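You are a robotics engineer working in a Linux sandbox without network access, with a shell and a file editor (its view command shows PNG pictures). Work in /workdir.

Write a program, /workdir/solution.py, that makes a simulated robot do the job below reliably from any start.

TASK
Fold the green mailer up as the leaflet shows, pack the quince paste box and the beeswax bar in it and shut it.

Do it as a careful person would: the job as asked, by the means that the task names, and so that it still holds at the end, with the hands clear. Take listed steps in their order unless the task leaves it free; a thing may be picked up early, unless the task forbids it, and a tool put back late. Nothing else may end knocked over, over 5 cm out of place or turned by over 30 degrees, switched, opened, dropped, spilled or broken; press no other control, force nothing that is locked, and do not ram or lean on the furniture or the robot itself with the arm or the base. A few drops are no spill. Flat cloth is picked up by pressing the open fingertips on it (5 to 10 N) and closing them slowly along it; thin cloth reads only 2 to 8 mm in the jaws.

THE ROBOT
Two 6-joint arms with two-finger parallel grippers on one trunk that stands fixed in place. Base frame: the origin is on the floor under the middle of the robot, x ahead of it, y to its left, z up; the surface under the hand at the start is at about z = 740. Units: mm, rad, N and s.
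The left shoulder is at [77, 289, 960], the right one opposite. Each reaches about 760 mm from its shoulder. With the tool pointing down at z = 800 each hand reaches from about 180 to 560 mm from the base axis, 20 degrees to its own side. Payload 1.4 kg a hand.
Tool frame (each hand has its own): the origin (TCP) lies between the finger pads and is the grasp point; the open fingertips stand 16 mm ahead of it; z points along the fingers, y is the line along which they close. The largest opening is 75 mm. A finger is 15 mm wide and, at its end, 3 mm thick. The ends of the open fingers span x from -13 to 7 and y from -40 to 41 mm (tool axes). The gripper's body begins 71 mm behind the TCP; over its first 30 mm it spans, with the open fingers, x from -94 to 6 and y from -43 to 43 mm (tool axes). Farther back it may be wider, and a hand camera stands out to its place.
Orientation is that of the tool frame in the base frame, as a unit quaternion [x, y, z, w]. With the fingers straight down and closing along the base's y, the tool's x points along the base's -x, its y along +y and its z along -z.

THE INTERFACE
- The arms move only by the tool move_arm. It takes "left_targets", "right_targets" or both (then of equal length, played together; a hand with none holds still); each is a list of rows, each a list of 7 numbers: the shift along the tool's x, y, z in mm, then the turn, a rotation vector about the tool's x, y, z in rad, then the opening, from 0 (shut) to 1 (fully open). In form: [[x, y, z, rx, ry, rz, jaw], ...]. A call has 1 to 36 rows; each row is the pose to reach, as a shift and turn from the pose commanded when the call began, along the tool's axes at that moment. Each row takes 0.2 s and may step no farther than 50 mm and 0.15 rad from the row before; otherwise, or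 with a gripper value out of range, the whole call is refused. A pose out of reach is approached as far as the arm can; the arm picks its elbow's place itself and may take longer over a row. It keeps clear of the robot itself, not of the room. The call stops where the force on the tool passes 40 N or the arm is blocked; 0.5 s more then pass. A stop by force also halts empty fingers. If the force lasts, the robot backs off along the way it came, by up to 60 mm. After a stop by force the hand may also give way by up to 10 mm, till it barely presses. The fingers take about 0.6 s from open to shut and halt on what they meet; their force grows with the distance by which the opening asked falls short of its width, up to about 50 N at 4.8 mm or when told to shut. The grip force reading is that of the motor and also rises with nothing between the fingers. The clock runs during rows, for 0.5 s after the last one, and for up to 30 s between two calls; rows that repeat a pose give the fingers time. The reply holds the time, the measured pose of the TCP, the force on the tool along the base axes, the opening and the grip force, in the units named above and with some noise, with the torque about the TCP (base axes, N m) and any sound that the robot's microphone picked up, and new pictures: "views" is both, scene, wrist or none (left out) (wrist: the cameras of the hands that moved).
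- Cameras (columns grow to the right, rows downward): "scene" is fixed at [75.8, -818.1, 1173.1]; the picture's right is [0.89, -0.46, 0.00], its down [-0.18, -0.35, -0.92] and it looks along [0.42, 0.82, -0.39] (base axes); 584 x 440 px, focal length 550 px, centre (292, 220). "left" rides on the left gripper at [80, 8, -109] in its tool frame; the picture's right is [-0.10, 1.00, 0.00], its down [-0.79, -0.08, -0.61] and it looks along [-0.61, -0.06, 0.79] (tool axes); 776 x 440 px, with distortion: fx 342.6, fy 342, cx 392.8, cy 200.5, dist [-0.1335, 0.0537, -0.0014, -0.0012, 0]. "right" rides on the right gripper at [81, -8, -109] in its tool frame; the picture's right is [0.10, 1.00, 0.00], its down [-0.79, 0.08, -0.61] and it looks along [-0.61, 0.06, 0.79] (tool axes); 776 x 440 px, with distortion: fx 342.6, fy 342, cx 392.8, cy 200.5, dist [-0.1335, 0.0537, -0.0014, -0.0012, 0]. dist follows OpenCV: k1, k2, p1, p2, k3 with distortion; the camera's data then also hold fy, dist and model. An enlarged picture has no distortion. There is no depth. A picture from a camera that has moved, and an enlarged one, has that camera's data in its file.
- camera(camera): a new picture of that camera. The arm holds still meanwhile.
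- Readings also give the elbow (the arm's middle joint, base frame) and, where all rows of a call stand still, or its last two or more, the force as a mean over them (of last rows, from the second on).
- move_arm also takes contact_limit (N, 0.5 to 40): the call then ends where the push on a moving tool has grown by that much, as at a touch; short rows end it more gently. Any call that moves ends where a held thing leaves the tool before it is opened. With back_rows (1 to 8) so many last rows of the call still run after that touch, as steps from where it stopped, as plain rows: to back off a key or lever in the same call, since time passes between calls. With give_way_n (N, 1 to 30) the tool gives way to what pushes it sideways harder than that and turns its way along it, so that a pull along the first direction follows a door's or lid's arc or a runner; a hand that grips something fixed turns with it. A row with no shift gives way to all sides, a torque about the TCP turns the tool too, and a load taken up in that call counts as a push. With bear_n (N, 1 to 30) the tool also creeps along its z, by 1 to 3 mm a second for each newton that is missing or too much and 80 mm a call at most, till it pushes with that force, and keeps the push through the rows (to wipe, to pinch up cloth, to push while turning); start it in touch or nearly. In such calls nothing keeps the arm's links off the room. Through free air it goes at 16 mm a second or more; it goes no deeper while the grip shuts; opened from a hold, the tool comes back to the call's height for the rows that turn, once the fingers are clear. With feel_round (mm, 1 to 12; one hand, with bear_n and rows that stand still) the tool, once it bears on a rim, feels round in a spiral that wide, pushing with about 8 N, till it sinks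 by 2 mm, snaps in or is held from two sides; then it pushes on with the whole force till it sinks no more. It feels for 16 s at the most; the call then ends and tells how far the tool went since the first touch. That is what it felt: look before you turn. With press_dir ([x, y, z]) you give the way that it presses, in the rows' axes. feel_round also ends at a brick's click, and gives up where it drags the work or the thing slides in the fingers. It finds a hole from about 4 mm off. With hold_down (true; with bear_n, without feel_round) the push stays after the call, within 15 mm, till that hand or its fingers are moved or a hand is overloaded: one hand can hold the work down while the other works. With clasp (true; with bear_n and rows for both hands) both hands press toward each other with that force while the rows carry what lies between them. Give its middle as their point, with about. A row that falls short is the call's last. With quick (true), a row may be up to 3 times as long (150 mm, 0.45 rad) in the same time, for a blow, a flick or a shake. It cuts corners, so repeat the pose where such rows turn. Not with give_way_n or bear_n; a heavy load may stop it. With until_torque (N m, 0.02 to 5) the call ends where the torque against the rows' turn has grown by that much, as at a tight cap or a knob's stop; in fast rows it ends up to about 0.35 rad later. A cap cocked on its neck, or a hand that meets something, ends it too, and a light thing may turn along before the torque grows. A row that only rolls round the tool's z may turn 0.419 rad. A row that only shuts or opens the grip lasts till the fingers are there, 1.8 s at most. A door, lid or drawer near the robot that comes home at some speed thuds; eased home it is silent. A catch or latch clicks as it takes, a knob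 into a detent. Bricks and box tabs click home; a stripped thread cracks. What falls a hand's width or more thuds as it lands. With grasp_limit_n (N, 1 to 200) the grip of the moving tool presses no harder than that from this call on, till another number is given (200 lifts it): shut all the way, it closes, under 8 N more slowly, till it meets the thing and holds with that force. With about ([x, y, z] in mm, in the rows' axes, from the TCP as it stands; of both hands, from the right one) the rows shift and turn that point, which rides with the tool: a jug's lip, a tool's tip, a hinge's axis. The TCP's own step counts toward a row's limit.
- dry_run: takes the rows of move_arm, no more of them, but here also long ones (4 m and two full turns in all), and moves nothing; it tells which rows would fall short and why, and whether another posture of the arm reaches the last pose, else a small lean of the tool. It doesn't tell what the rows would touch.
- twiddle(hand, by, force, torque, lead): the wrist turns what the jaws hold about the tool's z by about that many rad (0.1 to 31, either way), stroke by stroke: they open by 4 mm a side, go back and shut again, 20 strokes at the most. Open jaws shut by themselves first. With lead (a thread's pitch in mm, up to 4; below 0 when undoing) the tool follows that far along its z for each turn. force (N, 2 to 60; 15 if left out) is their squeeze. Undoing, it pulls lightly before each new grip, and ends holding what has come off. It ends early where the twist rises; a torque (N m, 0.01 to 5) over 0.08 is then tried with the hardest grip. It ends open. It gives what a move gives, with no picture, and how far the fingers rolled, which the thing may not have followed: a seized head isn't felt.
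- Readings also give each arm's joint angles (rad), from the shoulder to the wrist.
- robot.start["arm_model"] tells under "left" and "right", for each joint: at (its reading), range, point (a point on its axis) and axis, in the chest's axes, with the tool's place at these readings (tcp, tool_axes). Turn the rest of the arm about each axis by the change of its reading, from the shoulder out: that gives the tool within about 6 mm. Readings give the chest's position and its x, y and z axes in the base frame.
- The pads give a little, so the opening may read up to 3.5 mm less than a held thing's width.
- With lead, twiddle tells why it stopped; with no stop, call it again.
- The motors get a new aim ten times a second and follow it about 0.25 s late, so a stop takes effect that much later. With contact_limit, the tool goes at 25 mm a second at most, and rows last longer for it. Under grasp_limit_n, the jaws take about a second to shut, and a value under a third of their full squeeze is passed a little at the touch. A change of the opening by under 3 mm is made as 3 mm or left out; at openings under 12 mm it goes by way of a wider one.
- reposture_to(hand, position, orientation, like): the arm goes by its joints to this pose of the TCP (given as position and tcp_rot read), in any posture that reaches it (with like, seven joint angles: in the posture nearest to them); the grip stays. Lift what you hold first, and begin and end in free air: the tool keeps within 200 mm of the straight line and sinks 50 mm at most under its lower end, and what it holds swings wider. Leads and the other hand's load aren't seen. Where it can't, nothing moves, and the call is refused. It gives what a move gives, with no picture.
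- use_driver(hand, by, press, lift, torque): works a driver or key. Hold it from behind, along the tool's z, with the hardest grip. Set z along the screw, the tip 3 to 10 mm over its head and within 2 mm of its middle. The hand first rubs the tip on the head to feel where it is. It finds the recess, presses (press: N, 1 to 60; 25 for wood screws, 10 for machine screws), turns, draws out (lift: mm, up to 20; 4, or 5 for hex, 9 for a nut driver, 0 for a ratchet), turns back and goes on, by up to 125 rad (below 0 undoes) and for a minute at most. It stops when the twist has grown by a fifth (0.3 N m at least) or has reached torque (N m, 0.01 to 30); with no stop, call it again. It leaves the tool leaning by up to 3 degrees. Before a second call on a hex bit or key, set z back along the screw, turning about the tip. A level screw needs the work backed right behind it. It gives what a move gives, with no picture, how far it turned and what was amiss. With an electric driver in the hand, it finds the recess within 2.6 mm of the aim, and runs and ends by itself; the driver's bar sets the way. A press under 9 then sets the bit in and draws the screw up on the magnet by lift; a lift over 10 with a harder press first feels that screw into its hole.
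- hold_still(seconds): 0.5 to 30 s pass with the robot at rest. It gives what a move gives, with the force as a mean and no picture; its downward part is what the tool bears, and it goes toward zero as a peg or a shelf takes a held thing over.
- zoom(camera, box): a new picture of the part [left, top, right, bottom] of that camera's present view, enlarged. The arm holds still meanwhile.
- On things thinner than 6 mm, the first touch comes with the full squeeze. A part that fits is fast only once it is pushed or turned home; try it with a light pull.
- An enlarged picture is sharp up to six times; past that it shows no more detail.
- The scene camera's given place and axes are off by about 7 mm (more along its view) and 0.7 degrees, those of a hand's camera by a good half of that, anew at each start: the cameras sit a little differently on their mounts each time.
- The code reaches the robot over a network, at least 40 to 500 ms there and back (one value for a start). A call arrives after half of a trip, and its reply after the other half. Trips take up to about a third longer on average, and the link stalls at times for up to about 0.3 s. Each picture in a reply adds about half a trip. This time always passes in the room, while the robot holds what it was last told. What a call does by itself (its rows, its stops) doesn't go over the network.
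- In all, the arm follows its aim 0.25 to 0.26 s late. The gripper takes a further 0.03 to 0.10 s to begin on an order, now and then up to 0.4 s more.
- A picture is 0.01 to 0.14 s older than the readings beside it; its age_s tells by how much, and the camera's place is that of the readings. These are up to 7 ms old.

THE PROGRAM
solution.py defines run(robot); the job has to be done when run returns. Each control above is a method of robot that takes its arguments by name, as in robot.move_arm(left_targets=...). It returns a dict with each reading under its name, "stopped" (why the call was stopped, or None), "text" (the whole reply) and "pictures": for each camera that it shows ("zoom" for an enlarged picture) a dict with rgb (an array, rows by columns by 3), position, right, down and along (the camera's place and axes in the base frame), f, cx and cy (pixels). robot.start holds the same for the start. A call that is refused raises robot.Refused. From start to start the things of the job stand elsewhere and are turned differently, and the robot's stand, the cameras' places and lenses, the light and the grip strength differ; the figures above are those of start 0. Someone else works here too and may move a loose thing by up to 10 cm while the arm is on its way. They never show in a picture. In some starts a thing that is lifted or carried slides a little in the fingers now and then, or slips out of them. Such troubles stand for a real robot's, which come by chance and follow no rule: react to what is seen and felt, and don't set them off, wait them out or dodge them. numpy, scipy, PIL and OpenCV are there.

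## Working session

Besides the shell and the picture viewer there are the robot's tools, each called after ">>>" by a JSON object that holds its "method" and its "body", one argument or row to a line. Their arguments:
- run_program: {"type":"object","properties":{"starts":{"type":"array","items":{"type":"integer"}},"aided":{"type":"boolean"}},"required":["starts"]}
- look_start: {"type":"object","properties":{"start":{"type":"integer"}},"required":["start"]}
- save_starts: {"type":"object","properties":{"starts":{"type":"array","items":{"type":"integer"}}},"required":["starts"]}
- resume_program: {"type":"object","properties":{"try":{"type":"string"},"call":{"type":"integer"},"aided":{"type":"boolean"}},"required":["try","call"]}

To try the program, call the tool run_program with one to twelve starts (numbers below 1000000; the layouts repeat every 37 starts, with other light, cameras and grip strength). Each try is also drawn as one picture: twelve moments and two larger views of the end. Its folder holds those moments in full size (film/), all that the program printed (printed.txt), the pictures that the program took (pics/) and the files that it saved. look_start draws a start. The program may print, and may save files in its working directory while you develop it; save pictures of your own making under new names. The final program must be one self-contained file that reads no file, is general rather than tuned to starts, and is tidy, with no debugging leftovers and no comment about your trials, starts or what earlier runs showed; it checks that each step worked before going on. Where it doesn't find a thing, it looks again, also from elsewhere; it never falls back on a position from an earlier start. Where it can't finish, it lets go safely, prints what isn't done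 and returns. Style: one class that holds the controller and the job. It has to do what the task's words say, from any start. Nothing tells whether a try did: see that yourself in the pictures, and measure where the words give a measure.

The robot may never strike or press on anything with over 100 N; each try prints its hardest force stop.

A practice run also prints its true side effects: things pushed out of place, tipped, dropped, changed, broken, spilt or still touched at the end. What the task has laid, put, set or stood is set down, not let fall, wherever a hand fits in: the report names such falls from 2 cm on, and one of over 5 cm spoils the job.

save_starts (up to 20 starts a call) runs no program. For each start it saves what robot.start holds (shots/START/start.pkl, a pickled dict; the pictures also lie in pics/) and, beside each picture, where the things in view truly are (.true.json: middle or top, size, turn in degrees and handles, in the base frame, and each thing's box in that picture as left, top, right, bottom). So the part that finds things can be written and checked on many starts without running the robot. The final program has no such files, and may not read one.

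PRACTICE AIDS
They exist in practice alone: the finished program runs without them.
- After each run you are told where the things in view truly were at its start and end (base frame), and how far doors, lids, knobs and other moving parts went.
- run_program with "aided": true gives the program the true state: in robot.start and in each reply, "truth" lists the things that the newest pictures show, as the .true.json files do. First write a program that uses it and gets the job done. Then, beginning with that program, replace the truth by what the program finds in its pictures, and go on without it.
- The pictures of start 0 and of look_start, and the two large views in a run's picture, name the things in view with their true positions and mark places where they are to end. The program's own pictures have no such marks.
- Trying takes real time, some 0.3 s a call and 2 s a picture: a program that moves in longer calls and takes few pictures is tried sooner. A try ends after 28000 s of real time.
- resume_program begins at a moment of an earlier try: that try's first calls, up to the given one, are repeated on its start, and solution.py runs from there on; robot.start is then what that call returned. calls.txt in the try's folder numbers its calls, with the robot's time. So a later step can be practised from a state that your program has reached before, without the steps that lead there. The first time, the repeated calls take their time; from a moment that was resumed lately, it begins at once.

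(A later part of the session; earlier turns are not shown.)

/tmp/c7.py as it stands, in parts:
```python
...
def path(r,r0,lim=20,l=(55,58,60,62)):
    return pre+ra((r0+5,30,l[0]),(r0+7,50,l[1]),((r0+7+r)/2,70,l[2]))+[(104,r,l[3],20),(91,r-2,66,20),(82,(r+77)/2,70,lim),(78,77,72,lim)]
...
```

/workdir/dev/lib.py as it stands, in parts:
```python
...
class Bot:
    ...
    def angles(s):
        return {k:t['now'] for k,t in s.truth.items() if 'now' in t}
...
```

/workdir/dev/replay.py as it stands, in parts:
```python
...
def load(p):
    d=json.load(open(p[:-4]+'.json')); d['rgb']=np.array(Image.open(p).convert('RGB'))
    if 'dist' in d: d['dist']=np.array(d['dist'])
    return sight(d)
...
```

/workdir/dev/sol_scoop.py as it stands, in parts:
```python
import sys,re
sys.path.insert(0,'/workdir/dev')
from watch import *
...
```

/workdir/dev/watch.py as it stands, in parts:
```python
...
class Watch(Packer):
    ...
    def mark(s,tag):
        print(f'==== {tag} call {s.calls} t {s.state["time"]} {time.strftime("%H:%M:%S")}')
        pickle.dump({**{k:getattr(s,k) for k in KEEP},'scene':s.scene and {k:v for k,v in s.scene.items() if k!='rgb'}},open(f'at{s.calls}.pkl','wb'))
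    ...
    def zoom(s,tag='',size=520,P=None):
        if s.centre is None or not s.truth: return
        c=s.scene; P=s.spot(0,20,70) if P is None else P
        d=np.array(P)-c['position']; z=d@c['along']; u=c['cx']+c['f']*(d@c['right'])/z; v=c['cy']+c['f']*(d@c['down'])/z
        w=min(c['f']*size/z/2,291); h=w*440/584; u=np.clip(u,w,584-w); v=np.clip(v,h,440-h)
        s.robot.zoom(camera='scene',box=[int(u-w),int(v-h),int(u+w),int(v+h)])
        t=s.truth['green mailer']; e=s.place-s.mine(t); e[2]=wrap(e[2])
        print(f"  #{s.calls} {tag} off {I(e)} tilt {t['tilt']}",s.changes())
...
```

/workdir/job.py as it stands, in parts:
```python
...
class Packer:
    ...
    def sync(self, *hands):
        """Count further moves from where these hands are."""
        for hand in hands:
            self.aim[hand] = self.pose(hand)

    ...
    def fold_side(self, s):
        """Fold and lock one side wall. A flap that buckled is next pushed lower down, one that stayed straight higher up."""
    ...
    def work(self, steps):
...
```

```bash
cd /workdir && cat dev/watch.py dev/side_watch.py && ls shots/69 && sed -n 1195,1335p job.py
```

```text
import sys,os,time,pickle,traceback,numpy as np
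sys.path.insert(0,'/workdir')
import job
from job import *
np.set_printoptions(precision=1,suppress=True,linewidth=170)
I=lambda x: np.round(x).astype(int).tolist()
N={'front wall':'front','back wall':'back','lid':'lid','tuck flap':'tuck'}
for w,sg in (('left',-1),('right',1)):
    for a,b in (('front ear','front ear'),('back ear','back ear'),('lid wing','wing'),('outer wall','outer'),('wall top','rim'),('inner wall','inner')): N[w+' '+a]=(b,sg)
def nm(n): return n if isinstance(n,str) else 'LR'[n[1]>0]+{'front ear':'fe','back ear':'be','wing':'w','outer':'o','rim':'r','inner':'i'}[n[0]]
KEEP='flaws mount aim jaw pressing anchor clicks place home centre axes U V angles loose parked gauge'.split()
class Watch(Packer):
    gauge=(0,np.zeros(3)); count=0; scene=None; rescue=False; last={}; quiet=False
    def __init__(s,robot,resume=None):
        sys.stdout=open('log.txt','w',buffering=1); s.truth={}; s.calls=0
        class R:
            Refused=robot.Refused
            def __getattr__(_,k):
                f=getattr(robot,k)
                if not callable(f): return f
                def g(**kw):
                    s.calls+=1
                    try: r=f(**kw)
                    except robot.Refused as e: print('  !! REFUSED',str(e)[:200]); raise
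                    s.absorb(r)
                    if k=='move_arm':
                        ex=[l[:150] for l in r['text'].split('\n') if l and not l.startswith(('left_','right_','time','chest','left joints allow','right joints allow','stops so far')) and 'changed by as much' not in l]
                        if ex: print('  !!',s.calls,r['time'],ex)
                    return r
                return g
        r=R(); st=robot.start; s.absorb(st)
        if resume:
            d=pickle.load(open(f'/workdir/runs/{resume[0]}/at{resume[1]}.pkl','rb')); s.calls=resume[1]
            r.start={**r.hold_still(seconds=0.5)}
        super().__init__(r)
        if resume: s.__dict__.update(d)
        s.scene=s.scene or st.get('pictures',{}).get('scene')
    def absorb(s,r):
        for t in r.get('truth',[]) or []: s.truth[t['name'].replace('green mailer ','')]=t
    def mark(s,tag):
        print(f'==== {tag} call {s.calls} t {s.state["time"]} {time.strftime("%H:%M:%S")}')
        pickle.dump({**{k:getattr(s,k) for k in KEEP},'scene':s.scene and {k:v for k,v in s.scene.items() if k!='rgb'}},open(f'at{s.calls}.pkl','wb'))
    def mine(s,t): return np.r_[(spin(Z,s.gauge[0])@np.array(t['centre'])+s.gauge[1])[:2],t['yaw']+s.gauge[0]]
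    def true_angles(s): return {N[k]:t['now'] for k,t in s.truth.items() if k in N}
    def fit_arms(s,shots):
        r=super().fit_arms(shots); print('calib',np.round(r,2).tolist(),s.mount,s.flaws,s.place)
        if s.truth:
            t=s.truth['green mailer']; d=wrap(s.place[2]-t['yaw']); s.gauge=(d,s.centre-spin(Z,d)@np.array(t['centre'])); print('gauge',s.gauge)
        return r
    def snap(s,h):
        v=super().snap(h); v['raw']={k:x for k,x in v.items() if k not in('green','excess','wood')}; return v
    def changes(s):
        a=s.true_angles(); d={nm(k):round(v) for k,v in a.items() if abs(v-s.last.get(k,0))>=1.5}; s.last={**s.last,**{k:v for k,v in a.items() if nm(k) in d}}
        return ' '.join(f'{k}={v}' for k,v in d.items())
    def recognise(s,views,*doubted):
        before=s.place,dict(s.angles); fits=[]; f0=job.fit_mailer
        job.fit_mailer=lambda *a: fits.append(f0(*a)) or fits[-1]
        ok=super().recognise(views,*doubted); job.fit_mailer=f0; s.count+=1
        d=dict(views=[v['raw'] for v in views],flaws=s.flaws,mount=s.mount,before=before,doubted=doubted,after=(s.place,dict(s.angles)),tag=sys._getframe(2).f_code.co_name)
        line=f"  look{s.count:02d} {'+'.join(v['hand'][0] for v in views)} {[round(float(f[0]),2) for f in fits]} {I(s.place)}"
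        if s.truth:
            T,A=s.mine(s.truth['green mailer']),s.true_angles(); d.update(truth=T,angles=A); e=s.place-T; e[2]=wrap(e[2])
            line+=f' err {I(e)} '+' '.join(f"{nm(k)}={s.angles.get(k,0):.0f}({A.get(k,0):.0f})" for k in fits[0][2])+' | '+s.changes()
            if np.linalg.norm(e[:2])>10 or abs(e[2])>4 or not ok: line+='  ** BAD'
        else: line+=' '+' '.join(f"{nm(k)}={s.angles.get(k,0):.0f}" for k in fits[0][2])
        print(line); pickle.dump(d,open('look%02d.pkl'%s.count,'wb'))
        return ok
    def zoom(s,tag='',size=520,P=None):
        if s.centre is None or not s.truth: return
        c=s.scene; P=s.spot(0,20,70) if P is None else P
        d=np.array(P)-c['position']; z=d@c['along']; u=c['cx']+c['f']*(d@c['right'])/z; v=c['cy']+c['f']*(d@c['down'])/z
        w=min(c['f']*size/z/2,291); h=w*440/584; u=np.clip(u,w,584-w); v=np.clip(v,h,440-h)
        s.robot.zoom(camera='scene',box=[int(u-w),int(v-h),int(u+w),int(v+h)])
        t=s.truth['green mailer']; e=s.place-s.mine(t); e[2]=wrap(e[2])
        print(f"  #{s.calls} {tag} off {I(e)} tilt {t['tilt']}",s.changes())
    def show(s,tag,h,facing=None):
        if s.centre is None: return
        a=s.local(s.tip(h,facing,True)); m=s.local(s.tip(h,facing))
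        print(' ',tag,h[0],I(m),'lag',I(a-m),'F',I(np.array(s.state[h+'_contact_force'])@s.axes),'open',s.opening(h))
    def trace(s,hand,path,holder=None,facing=None,*a,**k):
        for p in path:
            super().trace(hand,[p],holder,facing,*a,**k)
            drift=(s.tip(holder)-s.anchor[holder])*(1,1,0) if holder else 0
            m=s.local(s.tip(hand,facing)); F=lambda h:I(np.array(s.state[h+'_contact_force'])@s.axes)
            print('    at',I(m),'err',I(m-s.local(p[0]+drift)),'lag',I(s.local(s.tip(hand,facing,True))-m),'F',F(hand),*(('holder',I(s.local(s.tip(holder))),F(holder)) if holder else ()))
        if s.ZOOM_TRACE & {sys._getframe(1).f_code.co_name}: s.zoom('traced')
    ZOOM_TRACE={'push_front','fold_back','roll_side','fold_wing','tuck_in'}
    def move(s,ways,*a,**k):
        r=super().move(ways,*a,**k); who=sys._getframe(1).f_code.co_name
        if who in('stay','shift'): who=sys._getframe(2).f_code.co_name
        for h,w in ways.items():
            if 'bear_n' in k and who not in('lean_on','<genexpr>') and who!='land' or len(w[-1])>2 and w[-1][2]==0 and 0.9<s.opening(h)<60 and who not in('travel','trace'): s.show(who,h)
        return r
    def lean_on(s,h,*a):
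        super().lean_on(h,*a); s.show('lean',h)
    def take(s,name,*a):
        r=super().take(name,*a); print('  took',name,r[0],r[1],'truth',s.mine(s.truth[name]) if name in s.truth else '',s.opening(r[0])); return r
    def seat(s,h,name,v):
        r=super().seat(h,name,v); t=s.truth.get(name); print('  seat',r,*((s.local(np.r_[s.mine(t)[:2],t['centre'][2]])-s.local(s.tip(h)),t['tilt']) if t else ())); return r
    def travel(s,goals,height):
        c=s.calls; super().travel(goals,height)
        off={h:(round(np.linalg.norm(s.aim[h][0]-g[0])),round(np.degrees(Rotation.from_matrix(s.aim[h][1].T@g[1]).magnitude()))) for h,g in goals.items()}
        if s.calls>c+1 or any(a>15 or b>6 for a,b in off.values()): print('  !! travel',sys._getframe(1).f_code.co_name,s.calls-c,off)
    def contains(s,name,views):
        r=super().contains(name,views); t=s.truth.get(name)
        print('  contains',r,*((s.local(np.r_[s.mine(t)[:2],t['centre'][2]]),t['tilt'],t['yaw']) if t else ())); return r
def _wrap(name,zoom):
    def f(s,*a,**k):
        s.mark(name+' '+' '.join(str(x) for x in a if isinstance(x,(int,str))))
        r=getattr(Packer,name)(s,*a,**k)
        if zoom: s.zoom(name)
        return r
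    setattr(Watch,name,f)
for n in 'prepare park lay_out drag fold_front fold_back face_robot swing_home fold_ears steady fold_ear stand_up fold_sides fold_side crease_rim roll_side pack_goods pack fold_wings crease_tuck bend_tuck shut draw carry_in'.split(): _wrap(n,False)
for n in 'raise_side fold_wing tuck_in'.split(): _wrap(n,True)
def go(robot,resume=None,first=None,last=None):
    j=Watch(robot,resume); steps=j.steps(); names=[getattr(f,'__name__') for _,f in Packer.steps(Packer.__new__(Packer))]
    j.work(steps[names.index(first) if first else 0:names.index(last)+1 if last else None]); j.zoom('end')
    return j
from watch import *
class W(Watch):
    tries=0; most=7
    ZOOM_TRACE=Watch.ZOOM_TRACE|{'raise_side','lay_flat'}
    def crease_rim(s,*a):
        r=super().crease_rim(*a); return r
    def lean_on(s,h,f,*a):
        super().lean_on(h,f,*a)
        if f==22: s.zoom('pressed')
    def wait(s,t):
        super().wait(t)
        if t==3: s.zoom('pushed')
    def roll_side(s,*a):
        s.tries+=1
        if s.tries>s.most: raise RuntimeError('enough')
        return super().roll_side(*a)
pics
start.pkl
                self.stand_up(s, end, hand, holder)
                self.angles[wall] = 88
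            if walls:
                self.side_look(s)

    # ------------------------------------------------------------ side walls

    def side_way(self, s, *places):
        """Points and tools of a shut hand that works on a side flap, from (u, z, lean, tilt)."""
        return [(self.spot(s * u, -12, z), leaning(-s * self.U, lean, tilt), 0) for u, z, lean, tilt in places]

    def lay_flat(self, s, hand, holder):
        """Hook a side flap that stands half bent, draw it outward and press it flat again."""
        path = self.side_way(s, (62, 135, 14, 20), (62, 70, 14, 20), (100, 70, 5, 22), (130, 62, -15, 25),
                             (165, 48, -22, 25), (195, 28, -18, 25), (214, 8, -10, 22))
        self.travel({hand: tip_at(*path[0])}, 135)
        self.trace(hand, path[1:], holder, limit=20)
        self.stay([hand], 15, bear_n=8)
        self.unload(hand, rise=125)
        self.angles.update({(name, s): 15 for name in ("outer", "rim", "inner")})
        self.side_look(s, ("outer", s), ("inner", s))

    def raise_side(self, s, hand, holder, higher):
        """Push a side flap upright and lay the fingers across its top; tells whether they rest on it.

        The fingertip takes the flap just beyond the rim and slides outward on it, which keeps it from buckling."""
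        inward = -s * self.U
        if self.height_of(("inner", s), 232 * s, 0) < 14:
            self.pry(hand, self.spot(232 * s, -14), inward, 40, [(0, 0), (2, 30), (12, 55), (26, 75)])
            self.angles["outer", s] = 8
            self.look([hand], ("outer", s), ("inner", s))
        self.land(hand, self.spot(246 * s, -14), leaning(inward, 45, 0), force=2.5, height=70)
        if self.opening(hand) > 1.5:
            self.release(hand, 50, 80)
            return False
        self.scoop(hand, inward * 36, 42)
        arc = [(98 + (r + higher) * cos(a), 1 + (r + higher) * sin(a), 52 + a / 9, a / 6)
               for r, a in ((83, 30), (85, 50), (88.5, 70), (91, 86), (89, 94.5))]
        self.trace(hand, self.side_way(s, *arc, (83, 84 + higher / 2, 70, 18), (79, 77, 72, 18)), holder, limit=20)
        self.stay([hand], 4, bear_n=5)
        if self.local(self.tip(hand))[2] > 67 and np.linalg.norm(self.drift(holder)) < 30:
            return True
        self.leave_ridge(s, hand)
        return False

    def leave_ridge(self, s, hand):
        """Ease the push on a side wall's top and lift the hand off; tells whether it still lay on that top."""
        self.stay([hand], 8, bear_n=3)
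        height = self.local(self.tip(hand))[2]
        away = tip_at(self.spot(180 * s, -10, 135), leaning(-s * self.U, 42, 12))
        self.move({hand: [(self.pose(hand)[0] + Z * max(60, 110 - height),), away]})
        self.sync(hand)
        return height > 57

    def crease_rim(self, s, hand, holder):
        """Press on the side wall's top while the other hand bends the inner wall down, so that the narrow rim takes the bend.

        Tells whether the pressing hand stayed in place and the side flap then stands."""
        self.lean_on(hand, 22, -Z)
        self.follow(holder)
        path = [(self.spot(s * (92 - 48 * cos(a) - 2 * sin(a)), -8, 69 - 48 * sin(a) + 2 * cos(a)),
                 leaning(s * self.U, 30, 24), 0) for a in (-10, 20, 40, 55)]
        self.unload(holder, rise=85)
        self.move({holder: [tip_at(self.spot(u * s, -8, 112), path[0][1]) for u in (-10, 42)]})
        self.trace(holder, path, limit=15)
        self.wait(3)
        tool = leaning(s * self.U, 8, 19)
        self.move({holder: [tip_at(*path[2]), tip_at(self.spot(-10 * s, -12, 45), tool),
                            tip_at(self.spot(-54 * s, -14, 8), tool)]})
        self.stay([holder], 5, bear_n=4)
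        self.lean_on(holder, 18)
        stayed = self.leave_ridge(s, hand)
        self.angles.update({("outer", s): 52, ("rim", s): 55 * stayed, ("inner", s): 25})
        self.side_look(s, ("outer", s), ("inner", s))
        return stayed and self.angles["outer", s] > 35

    def roll_side(self, s, hand, holder):
        """Gather the side wall between the open fingers, pinch it shut and press it down; tells whether it bore that."""
        inward = -s * self.U
        path = [(self.spot(s * u, -10, z), leaning(inward, lean, tilt), jaw) for u, z, lean, tilt, jaw in (
            (170, 80, 42, 12, 62), (133, 78, 42, 12, 62), (105, 85, 42, 12, 62), (76, 83, 42, 12, 62), (59, 76, 42, 12, 62),
            (53, 66, 42, 12, 62), (58, 47, 28, 15, 50), (67, 30, 14, 18, 38), (76, 22, 3, 18, 28))]
        self.move({hand: [tip_at(path[0][0] + Z * z, *path[0][1:], -inward) for z in (45, 0)]})
        self.trace(hand, path[1:], holder, -inward, limit=16, step=15)
        tool = leaning(inward, -7, 18)
        self.move({hand: [tip_at(self.spot(93 * s, -10, 20), tool, 22)]
                   + [tip_at(self.spot(97 * s, -10, z), tool) for z in (20, 21, 22, 22, 22)]})
        self.stay([hand], 6, grasp_limit_n=6)
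        self.shift(hand, -Z * 6.5, step=3)
        self.move({hand: [(self.pose(hand)[0], leaning(inward, lean, 18), jaw)
                          for jaw, lean in ((13, -7), (16, -7), (20, -7), (30, -5), (40, 2))]}, grasp_limit_n=200)
        self.withdraw(hand, 70)
        self.move({hand: [tip_at(self.spot(u * s, -10, z), leaning(inward, 66, 18)) for u, z in ((100, 100), (85, 78))]})
        for force in (5, 12, 20):
            self.stay([hand], 5, bear_n=force, hold_down=True)
        return self.leave_ridge(s, hand)

    def lock_side(self, s, hand, holder, clicks):
        """Roll the inner wall over; tells whether the side wall bears a push and there have been more clicks."""
        for attempt in range(3):
            if self.roll_side(s, hand, holder) and self.clicks > clicks:
                self.angles.update({("outer", s): 90, ("rim", s): 93, ("inner", s): 86})
                return True
            if not (self.side_look(s) and self.at_home(2.5)):
                break
        return False

    def fold_side(self, s):
        """Fold and lock one side wall. A flap that buckled is next pushed lower down, one that stayed straight higher up."""
        clicks, higher = self.clicks, 0
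        self.angles.update({(name, s): 0 for name in ("outer", "rim", "inner")})
        for attempt in range(5):
            hand, holder = self.steady(s, 26)
            creased = self.angles["outer", s] > 75
            if not creased:
                if self.angles["outer", s] > 25:
                    higher += 5 if self.angles["rim", s] + self.angles["inner", s] < 55 else -4
                    self.lay_flat(s, hand, holder)
                if s < 0:
                    self.square_walls(s, hand, holder)
                creased = self.raise_side(s, hand, holder, higher) and self.crease_rim(s, hand, holder)
            locked = creased and self.lock_side(s, hand, holder, clicks)
            self.withdraw(holder, 85)
            self.survey(("outer", s), *[("inner", s)] * (not locked))
            if locked and self.angles["outer", s] > 75:
                self.angles["outer", s] = 90
                return
        raise RuntimeError("a side wall does not lock")

    def fold_sides(self):
        for s in (-1, 1):
            self.fold_side(s)
        self.angles.update(front=90, back=90)
        self.loose = ("lid",)

    # ------------------------------------------------------------ packing

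    def contains(self, name, views):
        """Whether these views show a good's colour inside the mailer."""
        for view in views:
            for pixels in patches(view, name)[0]:
```

```bash
cd /workdir && cat > solution.py <<'EOF'
import sys
sys.path.insert(0,'/workdir/dev')
from side_watch import *
class S(W):
    first=None
    def steady(s,*a):
        if s.first: s.angles.update(s.first); s.first=None
        return super().steady(*a)
    def lay_flat(s,*a):
        s.mark('lay_flat'); super().lay_flat(*a)
def run(robot):
    j=S(robot,('092_start69',425)); j.scene=pickle.load(open('/workdir/shots/69/start.pkl','rb'))['pictures']['scene']
    j.sync(*HANDS); j.put(j.place); j.first=dict(j.angles)
    j.work([('side',lambda: j.fold_side(1))]); j.zoom('end')
EOF
```

```text
(no output)
```

>>> {"method": "resume_program", "body": {
  "try": "092_start69",
  "call": 425,
  "aided": true
}}

```text
start 69: the program ran to its end; ended at 990 s after 112 calls; force stops 0; side effects: none; picture: runs/095_start69/film.png
truly, at the start (base frame, mm): green mailer middle [368.0, 160.0, 741.0], turned 132.0 degrees; quince paste box middle [429.0, 478.0, 749.0], turned 153.0 degrees; green mailer inside top [365.0, 157.0, 743.0], turned 132.0 degrees; beeswax bar middle [469.0, -291.0, 749.0], turned 172.0 degrees; green mailer right front ear middle [353.0, 310.0, 741.0], turned to -0.0 degrees (shut 90.0, open 0.0); green mailer right outer wall middle [280.0, 256.0, 741.0], turned to -0.0 degrees (shut 90.0, open 0.0); green mailer right wall top middle [255.0, 283.0, 741.0], turned to 0.0 degrees (shut 90.0, open 0.0); green mailer front wall middle [435.0, 221.0, 741.0], turned to 0.0 degrees (shut 90.0, open 0.0); green mailer right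 inner wall middle [232.0, 309.0, 741.0], turned to 0.0 degrees (shut 90.0, open 0.0); green mailer right back ear middle [220.0, 188.0, 741.0], turned to 0.0 degrees (shut 90.0, open 0.0); green mailer back wall middle [300.0, 98.0, 741.0], turned to -0.0 degrees (shut 90.0, open 0.0); green mailer left front ear middle [516.0, 131.0, 741.0], turned to -0.0 degrees (shut 90.0, open 0.0); green mailer right lid wing middle [159.0, 119.0, 741.0], turned to 0.0 degrees (shut 90.0, open 0.0); green mailer left outer wall middle [456.0, 63.0, 741.0], turned to -0.0 degrees (shut 90.0, open 0.0); green mailer lid middle [234.0, 37.0, 741.0], turned to -0.0 degrees (shut 90.0, open 0.0); green mailer left back ear middle [383.0, 9.0, 741.0], turned to 0.0 degrees (shut 90.0, open 0.0)
truly, at the end (base frame, mm): green mailer middle [427.0, 8.0, 741.0], turned -88.0 degrees; quince paste box middle [432.0, 462.0, 749.0], turned 180.0 degrees; green mailer inside top [431.0, 8.0, 743.0], turned -88.0 degrees; beeswax bar middle [440.0, -450.0, 749.0], turned -180.0 degrees; green mailer left lid wing middle [485.0, 121.0, 864.0], turned to 0.6 degrees (shut 90.0, open 0.0); green mailer left wall top middle [424.0, 103.0, 806.0], turned to 92.5 degrees (shut 90.0, open 0.0); green mailer right wall top middle [431.0, -87.0, 806.0], turned to 92.9 degrees (shut 90.0, open 0.0); green mailer left outer wall middle [424.0, 106.0, 774.0], turned to 89.6 degrees (shut 90.0, open 0.0); green mailer right lid wing middle [494.0, -101.0, 864.0], turned to -0.9 degrees (shut 90.0, open 0.0); green mailer left inner wall middle [424.0, 99.0, 774.0], turned to 86.9 degrees (shut 90.0, open 0.0); green mailer right outer wall middle [431.0, -91.0, 774.0], turned to 89.6 degrees (shut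 90.0, open 0.0); green mailer left back ear middle [457.0, 104.0, 773.0], turned to 89.5 degrees (shut 90.0, open 0.0); green mailer right inner wall middle [431.0, -84.0, 774.0], turned to 86.4 degrees (shut 90.0, open 0.0); green mailer right back ear middle [464.0, -86.0, 773.0], turned to 89.5 degrees (shut 90.0, open 0.0); green mailer front wall middle [368.0, 6.0, 774.0], turned to 90.2 degrees (shut 90.0, open 0.0); green mailer lid middle [490.0, 10.0, 864.0], turned to -2.1 degrees (shut 90.0, open 0.0)
truly, parts that move: green mailer right front ear turns from 90 (shut) to 0 (open) degrees: -0 at the start, -0 to 90.2 on the way, 89.5 at the end; green mailer right outer wall turns from 90 (shut) to 0 (open) degrees: -0 at the start, -0 to 90.5 on the way, 89.6 at the end; green mailer right wall top turns from 90 (shut) to 0 (open) degrees: 0 at the start, -4.8 to 99.1 on the way, 92.9 at the end; green mailer front wall turns from 90 (shut) to 0 (open) degrees: 0 at the start, 0 to 90.3 on the way, 90.2 at the end; green mailer right inner wall turns from 90 (shut) to 0 (open) degrees: 0 at the start, 0 to 112.2 on the way, 86.4 at the end; green mailer right back ear turns from 90 (shut) to 0 (open) degrees: 0 at the start, 0 to 90.5 on the way, 89.5 at the end; green mailer back wall turns from 90 (shut) to 0 (open) degrees: -0 at the start, -0 to 89.4 on the way, 89.4 at the end; green mailer left front ear turns from 90 (shut) to 0 (open) degrees: -0 at the start, -0 to 89.5 on the way, 89.5 at the end
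```

```bash
cd /workdir && cut -c1-200 runs/095_start69/log.txt
```

```text
==== fold_side 1 call 426 t 797.9 09:35:21
==== steady 1 26 call 426 t 797.9 09:35:21
  look01 r+l [0.8] [454, 34, -94] err [1, -4, 0] front=90(89) back=89(89) lid=-1(-1) | Ri=16 Lr=93 Lo=90 Li=87 Ro=51 Rfe=88 Lbe=90 Rbe=90 front=89 back=89 Lfe=90
  look02 l+r [0.85] [456, 35, -95] err [3, -3, -1] front=88(89) back=89(89) lid=-2(-1) | 
==== swing_home  call 433 t 807.1 09:35:33
  look03 l+r [0.75] [456, 32, -94] err [3, -6, 0] front=89(89) back=88(89) lid=-0(-1) | 
    at [-27, -61, 72] err [1, 0, 0] lag [-1, 0, 0] F [-3, -5, 0]
    at [-24, -62, 43] err [-1, -1, 2] lag [-1, 1, -2] F [0, 1, 1]
  pinch_front l [-24, -62, 43] lag [0, 1, -1] F [0, 1, 1] open 2.4
    at [-23, -64, 43] err [0, 1, -2] lag [-1, 0, 1] F [3, 3, -1]
    at [-19, -79, 45] err [-1, -1, -1] lag [0, 1, 1] F [1, 4, -1]
    at [-11, -88, 45] err [-1, -2, 0] lag [1, 3, 2] F [0, 1, -2]
    at [2, -89, 47] err [0, 1, 1] lag [1, 2, 1] F [-3, -3, 0]
    at [12, -91, 45] err [-1, 0, 0] lag [2, 1, 1] F [-2, -3, 0]
    at [14, -93, 43] err [-1, -1, 1] lag [3, 2, 0] F [-2, -3, 2]
  look04 l+r [0.82] [422, 2, -90] err [1, -5, 0] front=89(90) back=89(89) lid=-2(-1) | 
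  look05 r+l [0.8] [421, 2, -90] err [0, -5, 0] front=91(90) back=89(89) lid=-0(-1) | 
  lean l [-53, -14, 2] lag [1, 1, -6] F [-5, -8, 27] open 0.0
==== lay_flat call 461 t 857.0 09:36:37
    at [63, -12, 70] err [0, 0, 0] lag [-1, 0, 0] F [2, -4, 0] holder [-53, -14, 2] [-5, -6, 26]
    at [99, -11, 70] err [-1, 1, 0] lag [1, -1, 0] F [-3, 3, -1] holder [-53, -14, 2] [-4, -6, 25]
    at [132, -12, 63] err [2, 0, 1] lag [-1, -1, -2] F [4, -3, 0] holder [-52, -14, 2] [-4, -6, 26]
    at [163, -13, 47] err [-2, -1, -1] lag [1, 0, -1] F [-2, 0, 0] holder [-53, -13, 2] [-3, -3, 25]
    at [198, -10, 27] err [2, 2, -1] lag [-1, -1, -1] F [-3, 4, -1] holder [-52, -14, 2] [-4, -4, 26]
    at [215, -12, 10] err [0, 0, 2] lag [-2, -2, -2] F [-1, 1, 1] holder [-52, -14, 2] [-3, -4, 25]
  #469 traced off [0, -4, 0] tilt 0 Ri=6 Rr=-4 Ro=0
  lay_flat r [215, -12, 6] lag [-2, -1, -2] F [2, -3, 11] open 0.0
  look06 r [0.8] [422, 0, -91] err [1, -6, -1] front=90(90) back=90(89) lid=-3(-1) Ro=9(12) Ri=-3(12) | Ri=12 Rr=-2 Ro=12
==== raise_side 1 right left 5 call 473 t 878.1 09:37:09
  scoop r [213, -13, 1] lag [-3, -1, -1] F [5, 2, 3] open 0.0
    at [176, -12, 45] err [1, 0, 0] lag [-1, 0, 4] F [2, 2, -1] holder [-53, -15, 2] [-5, -6, 28]
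    at [158, -11, 70] err [2, 1, 0] lag [-3, -1, 4] F [2, 3, -3] holder [-53, -15, 2] [-5, -5, 28]
    at [130, -13, 92] err [0, -1, 3] lag [-3, 0, 2] F [2, 2, -2] holder [-53, -15, 2] [-5, -4, 28]
    at [102, -12, 98] err [-3, 0, 2] lag [-1, 0, 0] F [2, 2, 0] holder [-53, -15, 2] [-5, -4, 28]
    at [91, -10, 97] err [0, 1, 2] lag [-1, -1, -2] F [1, 0, 0] holder [-53, -15, 2] [-4, -5, 27]
    at [83, -10, 90] err [0, 1, 4] lag [-1, -3, -6] F [3, 1, 4] holder [-53, -15, 2] [-4, -4, 27]
    at [79, -11, 83] err [-1, 1, 6] lag [0, -3, -12] F [2, 1, 8] holder [-53, -15, 2] [-4, -5, 28]
  #486 traced off [0, -6, -1] tilt 0 Ri=43 Rr=27 Ro=90 Rfe=90
  raise_side r [79, -12, 81] lag [0, -3, -2] F [0, 1, 7] open 0.0
  #488 raise_side off [0, -6, -1] tilt 0 Rr=32
==== crease_rim 1 right left call 488 t 902.0 09:37:46
  lean r [74, -13, 68] lag [4, -1, -7] F [3, 1, 20] open 0.0
  #492 pressed off [0, -5, -1] tilt 0 Ri=22 Rr=90
    at [45, -8, 79] err [0, 0, 0] lag [2, -1, -1] F [1, 1, 1]
    at [47, -9, 54] err [1, -1, 0] lag [2, 0, -1] F [-1, -1, 2]
    at [54, -9, 39] err [0, -1, -1] lag [2, 1, 0] F [-3, -3, 3]
    at [62, -9, 30] err [-1, -1, 0] lag [3, 2, 0] F [-4, -3, 3]
  #500 pushed off [1, -7, -1] tilt 0 Ri=44 Rr=99
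  crease_rim l [-55, -13, 4] lag [1, -1, -1] F [0, 0, 8] open 0.0
  lean l [-56, -13, 3] lag [2, 0, -5] F [-2, -4, 18] open 0.0
  leave_ridge r [75, -12, 69] lag [3, -3, -2] F [0, 3, 8] open 0.0
  look07 r [0.77] [422, 2, -91] err [0, -4, -1] front=89(90) back=90(89) lid=-3(-1) Ro=52(51) Ri=25(24) | Ri=24 Rr=58 Ro=51 Rfe=88
==== roll_side 1 right left call 509 t 937.3 09:38:45
    at [132, -9, 79] err [-1, 1, 1] lag [-1, 2, 0] F [0, -1, 1] holder [-52, -13, 3] [-3, -4, 19]
    at [106, -11, 83] err [1, -1, -2] lag [-2, 2, 3] F [0, 3, -2] holder [-52, -13, 3] [-3, -2, 19]
    at [75, -7, 85] err [-1, 1, 2] lag [-1, 0, 1] F [1, -3, 2] holder [-53, -11, 3] [-4, -4, 19]
    at [59, -9, 76] err [1, -1, 0] lag [-1, 0, 1] F [2, 0, 2] holder [-53, -11, 3] [-2, -3, 18]
    at [53, -9, 66] err [1, 0, 0] lag [-3, 1, 2] F [3, -1, 2] holder [-53, -11, 3] [-3, -3, 19]
    at [56, -8, 46] err [-2, 1, -1] lag [-1, 0, 3] F [1, 0, -1] holder [-53, -11, 3] [-4, -4, 19]
    at [64, -8, 32] err [-2, 1, 2] lag [1, -1, 1] F [2, -3, 4] holder [-53, -11, 3] [-3, -4, 18]
    at [73, -7, 23] err [-3, 1, 1] lag [4, -2, 0] F [3, -3, 3] holder [-53, -11, 3] [-4, -4, 19]
  #519 traced off [-5, -6, -3] tilt 0 Ri=61 Rr=98 Ro=89 Rfe=90
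  roll_side r [94, -7, 22] lag [3, -3, 0] F [8, -2, 8] open 10.8
  !! 522 959.6 ['heard: click, click']
  roll_side r [83, -11, 71] lag [2, 1, -2] F [2, -1, 5] open 0.0
  roll_side r [81, -11, 69] lag [4, 1, -4] F [4, -2, 11] open 0.0
  roll_side r [79, -12, 67] lag [6, 2, -7] F [10, -2, 19] open 0.0
  leave_ridge r [79, -11, 68] lag [6, 1, -2] F [4, 1, 7] open 0.0
  look08 l+r [0.89] [430, 4, -88] err [3, -4, 0] front=89(90) back=90(89) lid=-3(-2) Ro=89(90) | Ri=86 Rr=93 lid=-2
The mailer is folded, packed and shut.
  #537 end off [3, -4, 0] tilt 0 
```

```bash
cd /workdir && cp job.py solution.py && cp job.py dev/job_096.py && python -c "import solution"
```

```text
(no output)
```

>>> {"method": "run_program", "body": {
  "starts": [106,108,97,99,68,70,72,73,94,95,96,98]
}}

```text
start 106: the program ran to its end; ended at 944 s after 649 calls; force stops 1, the hardest at 40 N; side effects: none; picture: runs/096_start106/film.png
truly, at the start (base frame, mm): green mailer middle [368.0, 160.0, 741.0], turned 132.0 degrees; quince paste box middle [429.0, 478.0, 749.0], turned 153.0 degrees; green mailer inside top [365.0, 157.0, 743.0], turned 132.0 degrees; beeswax bar middle [469.0, -291.0, 749.0], turned 172.0 degrees; green mailer right inner wall middle [232.0, 309.0, 741.0], turned to 0.0 degrees (shut 90.0, open 0.0); green mailer right front ear middle [353.0, 310.0, 741.0], turned to -0.0 degrees (shut 90.0, open 0.0); green mailer right wall top middle [255.0, 283.0, 741.0], turned to 0.0 degrees (shut 90.0, open 0.0); green mailer left lid wing middle [309.0, -45.0, 741.0], turned to 0.0 degrees (shut 90.0, open 0.0); green mailer right outer wall middle [280.0, 256.0, 741.0], turned to -0.0 degrees (shut 90.0, open 0.0); green mailer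 tuck flap middle [170.0, -21.0, 741.0], turned to -0.0 degrees (shut 90.0, open 0.0)
truly, at the end (base frame, mm): green mailer middle [408.0, 3.0, 741.0], turned -88.0 degrees; quince paste box middle [409.0, 35.0, 752.0], turned -178.0 degrees; beeswax bar middle [417.0, -27.0, 752.0], turned -177.0 degrees; green mailer left wall top middle [404.0, 99.0, 806.0], turned to 92.7 degrees (shut 90.0, open 0.0); green mailer right wall top middle [412.0, -92.0, 806.0], turned to 93.0 degrees (shut 90.0, open 0.0); green mailer left outer wall middle [404.0, 102.0, 774.0], turned to 89.6 degrees (shut 90.0, open 0.0); green mailer right outer wall middle [412.0, -95.0, 774.0], turned to 89.6 degrees (shut 90.0, open 0.0); green mailer left lid wing middle [404.0, 89.0, 784.0], turned to 93.6 degrees (shut 90.0, open 0.0); green mailer right lid wing middle [411.0, -81.0, 784.0], turned to 95.2 degrees (shut 90.0, open 0.0); green mailer tuck flap middle [352.0, 1.0, 781.0], turned to 92.3 degrees (shut 90.0, open 0.0); green mailer lid middle [408.0, 3.0, 808.0], turned to 87.3 degrees (shut 90.0, open 0.0); green mailer front wall middle [349.0, 1.0, 774.0], turned to 89.5 degrees (shut 90.0, open 0.0); green mailer back wall middle [466.0, 6.0, 774.0], turned to 91.0 degrees (shut 90.0, open 0.0)
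truly, parts that move: green mailer right inner wall turns from 90 (shut) to 0 (open) degrees: 0 at the start, -0.1 to 112.2 on the way, 86.4 at the end; green mailer right front ear turns from 90 (shut) to 0 (open) degrees: -0 at the start, -44.8 to 153.6 on the way, 89.5 at the end; green mailer right wall top turns from 90 (shut) to 0 (open) degrees: 0 at the start, -0.1 to 99 on the way, 93 at the end; green mailer left lid wing turns from 90 (shut) to 0 (open) degrees: 0 at the start, -1.5 to 172 on the way, 93.6 at the end; green mailer right outer wall turns from 90 (shut) to 0 (open) degrees: -0 at the start, -0 to 90.5 on the way, 89.6 at the end; green mailer tuck flap turns from 90 (shut) to 0 (open) degrees: -0 at the start, -1 to 124.9 on the way, 92.3 at the end; green mailer back wall turns from 90 (shut) to 0 (open) degrees: -0 at the start, -0.1 to 148 on the way, 91 at the end; green mailer right back ear turns from 90 (shut) to 0 (open) degrees: 0 at the start, -27.8 to 157.1 on the way, 89.5 at the end
The mailer is folded, packed and shut.

start 108: the program ran to its end; ended at 901 s after 628 calls; force stops 0; side effects: none; picture: runs/096_start108/film.png
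truly, at the start (base frame, mm): green mailer middle [511.0, -18.0, 741.0], turned 87.0 degrees; quince paste box middle [531.0, 368.0, 749.0], turned -18.0 degrees; green mailer inside top [507.0, -18.0, 743.0], turned 87.0 degrees; beeswax bar middle [452.0, -374.0, 749.0], turned -135.0 degrees; green mailer left lid wing middle [323.0, -120.0, 741.0], turned to 0.0 degrees (shut 90.0, open 0.0); green mailer right lid wing middle [335.0, 102.0, 741.0], turned to 0.0 degrees (shut 90.0, open 0.0); green mailer right back ear middle [427.0, 108.0, 741.0], turned to -0.0 degrees (shut 90.0, open 0.0); green mailer left back ear middle [414.0, -135.0, 741.0], turned to 0.0 degrees (shut 90.0, open 0.0); green mailer lid middle [330.0, -9.0, 741.0], turned to -0.0 degrees (shut 90.0, open 0.0); green mailer tuck flap middle [244.0, -4.0, 741.0], turned to -0.0 degrees (shut 90.0, open 0.0); green mailer right wall top middle [520.0, 148.0, 741.0], turned to 0.0 degrees (shut 90.0, open 0.0); green mailer right inner wall middle [522.0, 183.0, 741.0], turned to 0.0 degrees (shut 90.0, open 0.0); green mailer back wall middle [419.0, -13.0, 741.0], turned to -0.0 degrees (shut 90.0, open 0.0); green mailer right outer wall middle [518.0, 112.0, 741.0], turned to -0.0 degrees (shut 90.0, open 0.0); green mailer left outer wall middle [504.0, -149.0, 741.0], turned to -0.0 degrees (shut 90.0, open 0.0); green mailer left wall top middle [502.0, -185.0, 741.0], turned to 0.0 degrees (shut 90.0, open 0.0)
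truly, at the end (base frame, mm): green mailer middle [429.0, 0.0, 741.0], turned -92.0 degrees; quince paste box middle [434.0, 32.0, 752.0], turned -3.0 degrees; beeswax bar middle [433.0, -32.0, 752.0], turned 178.0 degrees; green mailer right wall top middle [425.0, -95.0, 806.0], turned to 93.4 degrees (shut 90.0, open 0.0); green mailer left wall top middle [433.0, 95.0, 806.0], turned to 92.1 degrees (shut 90.0, open 0.0); green mailer right outer wall middle [425.0, -98.0, 774.0], turned to 89.6 degrees (shut 90.0, open 0.0); green mailer right inner wall middle [425.0, -91.0, 774.0], turned to 86.0 degrees (shut 90.0, open 0.0); green mailer left outer wall middle [433.0, 99.0, 774.0], turned to 89.6 degrees (shut 90.0, open 0.0); green mailer right lid wing middle [425.0, -85.0, 783.0], turned to 95.1 degrees (shut 90.0, open 0.0); green mailer left inner wall middle [432.0, 91.0, 774.0], turned to 87.3 degrees (shut 90.0, open 0.0); green mailer left lid wing middle [432.0, 85.0, 783.0], turned to 94.2 degrees (shut 90.0, open 0.0); green mailer tuck flap middle [373.0, 2.0, 778.0], turned to 90.4 degrees (shut 90.0, open 0.0); green mailer front wall middle [369.0, 3.0, 774.0], turned to 89.4 degrees (shut 90.0, open 0.0); green mailer lid middle [430.0, 0.0, 807.0], turned to 89.1 degrees (shut 90.0, open 0.0); green mailer back wall middle [487.0, -2.0, 774.0], turned to 90.4 degrees (shut 90.0, open 0.0)
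truly, parts that move: green mailer left lid wing turns from 90 (shut) to 0 (open) degrees: 0 at the start, -1.5 to 172 on the way, 94.2 at the end; green mailer right lid wing turns from 90 (shut) to 0 (open) degrees: 0 at the start, -1.5 to 172 on the way, 95.1 at the end; green mailer right back ear turns from 90 (shut) to 0 (open) degrees: -0 at the start, -28 to 154.1 on the way, 89.5 at the end; green mailer left back ear turns from 90 (shut) to 0 (open) degrees: 0 at the start, -28 to 155.9 on the way, 89.5 at the end; green mailer lid turns from 90 (shut) to 0 (open) degrees: -0 at the start, -32 to 89.2 on the way, 89.1 at the end; green mailer tuck flap turns from 90 (shut) to 0 (open) degrees: -0 at the start, -0.1 to 122 on the way, 90.4 at the end; green mailer right wall top turns from 90 (shut) to 0 (open) degrees: 0 at the start, -0.4 to 99.4 on the way, 93.4 at the end; green mailer right inner wall turns from 90 (shut) to 0 (open) degrees: 0 at the start, -0.1 to 112.1 on the way, 86 at the end
The mailer is folded, packed and shut.

start 97: the program ran to its end; ended at 986 s after 651 calls; force stops 2, the hardest at 40 N; side effects: none; picture: runs/096_start97/film.png
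truly, at the start (base frame, mm): green mailer middle [347.0, -90.0, 741.0], turned -98.0 degrees; quince paste box middle [537.0, 117.0, 749.0], turned 142.0 degrees; green mailer inside top [351.0, -91.0, 743.0], turned -98.0 degrees; beeswax bar middle [524.0, -438.0, 749.0], turned 153.0 degrees; green mailer right inner wall middle [317.0, -290.0, 741.0], turned to 0.0 degrees (shut 90.0, open 0.0); green mailer left inner wall middle [376.0, 110.0, 741.0], turned to 0.0 degrees (shut 90.0, open 0.0); green mailer right wall top middle [322.0, -255.0, 741.0], turned to 0.0 degrees (shut 90.0, open 0.0); green mailer left wall top middle [371.0, 75.0, 741.0], turned to 0.0 degrees (shut 90.0, open 0.0); green mailer left front ear middle [275.0, 43.0, 741.0], turned to -0.0 degrees (shut 90.0, open 0.0); green mailer right outer wall middle [327.0, -220.0, 741.0], turned to -0.0 degrees (shut 90.0, open 0.0); green mailer left outer wall middle [366.0, 39.0, 741.0], turned to -0.0 degrees (shut 90.0, open 0.0); green mailer right front ear middle [240.0, -197.0, 741.0], turned to -0.0 degrees (shut 90.0, open 0.0)
truly, at the end (base frame, mm): green mailer middle [423.0, 1.0, 741.0], turned -88.0 degrees; green mailer left wall top middle [419.0, 96.0, 806.0], turned to 92.0 degrees (shut 90.0, open 0.0); green mailer right wall top middle [427.0, -94.0, 806.0], turned to 93.5 degrees (shut 90.0, open 0.0); green mailer left outer wall middle [419.0, 99.0, 774.0], turned to 89.6 degrees (shut 90.0, open 0.0); green mailer right outer wall middle [427.0, -98.0, 774.0], turned to 89.6 degrees (shut 90.0, open 0.0); green mailer left inner wall middle [420.0, 92.0, 774.0], turned to 87.3 degrees (shut 90.0, open 0.0); green mailer left lid wing middle [421.0,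 86.0, 780.0], turned to 94.5 degrees (shut 90.0, open 0.0); green mailer right inner wall middle [427.0, -91.0, 774.0], turned to 85.8 degrees (shut 90.0, open 0.0); green mailer right lid wing middle [427.0, -84.0, 780.0], turned to 95.5 degrees (shut 90.0, open 0.0); green mailer lid middle [424.0, 1.0, 804.0], turned to 91.5 degrees (shut 90.0, open 0.0); green mailer front wall middle [364.0, -2.0, 774.0], turned to 89.4 degrees (shut 90.0, open 0.0); green mailer tuck flap middle [367.0, -1.0, 773.0], turned to 88.1 degrees (shut 90.0, open 0.0); green mailer back wall middle [482.0, 3.0, 774.0], turned to 90.8 degrees (shut 90.0, open 0.0)
truly, parts that move: green mailer right inner wall turns from 90 (shut) to 0 (open) degrees: 0 at the start, -0.1 to 107.5 on the way, 85.8 at the end; green mailer left inner wall turns from 90 (shut) to 0 (open) degrees: 0 at the start, -0.1 to 111.7 on the way, 87.3 at the end; green mailer right wall top turns from 90 (shut) to 0 (open) degrees: 0 at the start, -0.1 to 99.1 on the way, 93.5 at the end; green mailer left wall top turns from 90 (shut) to 0 (open) degrees: 0 at the start, -0.1 to 99.2 on the way, 92 at the end; green mailer left front ear turns from 90 (shut) to 0 (open) degrees: -0 at the start, -44.8 to 155.2 on the way, 89.5 at the end; green mailer right outer wall turns from 90 (shut) to 0 (open) degrees: -0 at the start, -0 to 90.5 on the way, 89.6 at the end; green mailer left outer wall turns from 90 (shut) to 0 (open) degrees: -0 at the start, -0 to 90.4 on the way, 89.6 at the end; green mailer right front ear turns from 90 (shut) to 0 (open) degrees: -0 at the start, -44.8 to 158.1 on the way, 89.5 at the end
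The mailer is folded, packed and shut.

start 99: the program ran to its end; ended at 1155 s after 684 calls; force stops 1, the hardest at 40 N; side effects: none; picture: runs/096_start99/film.png
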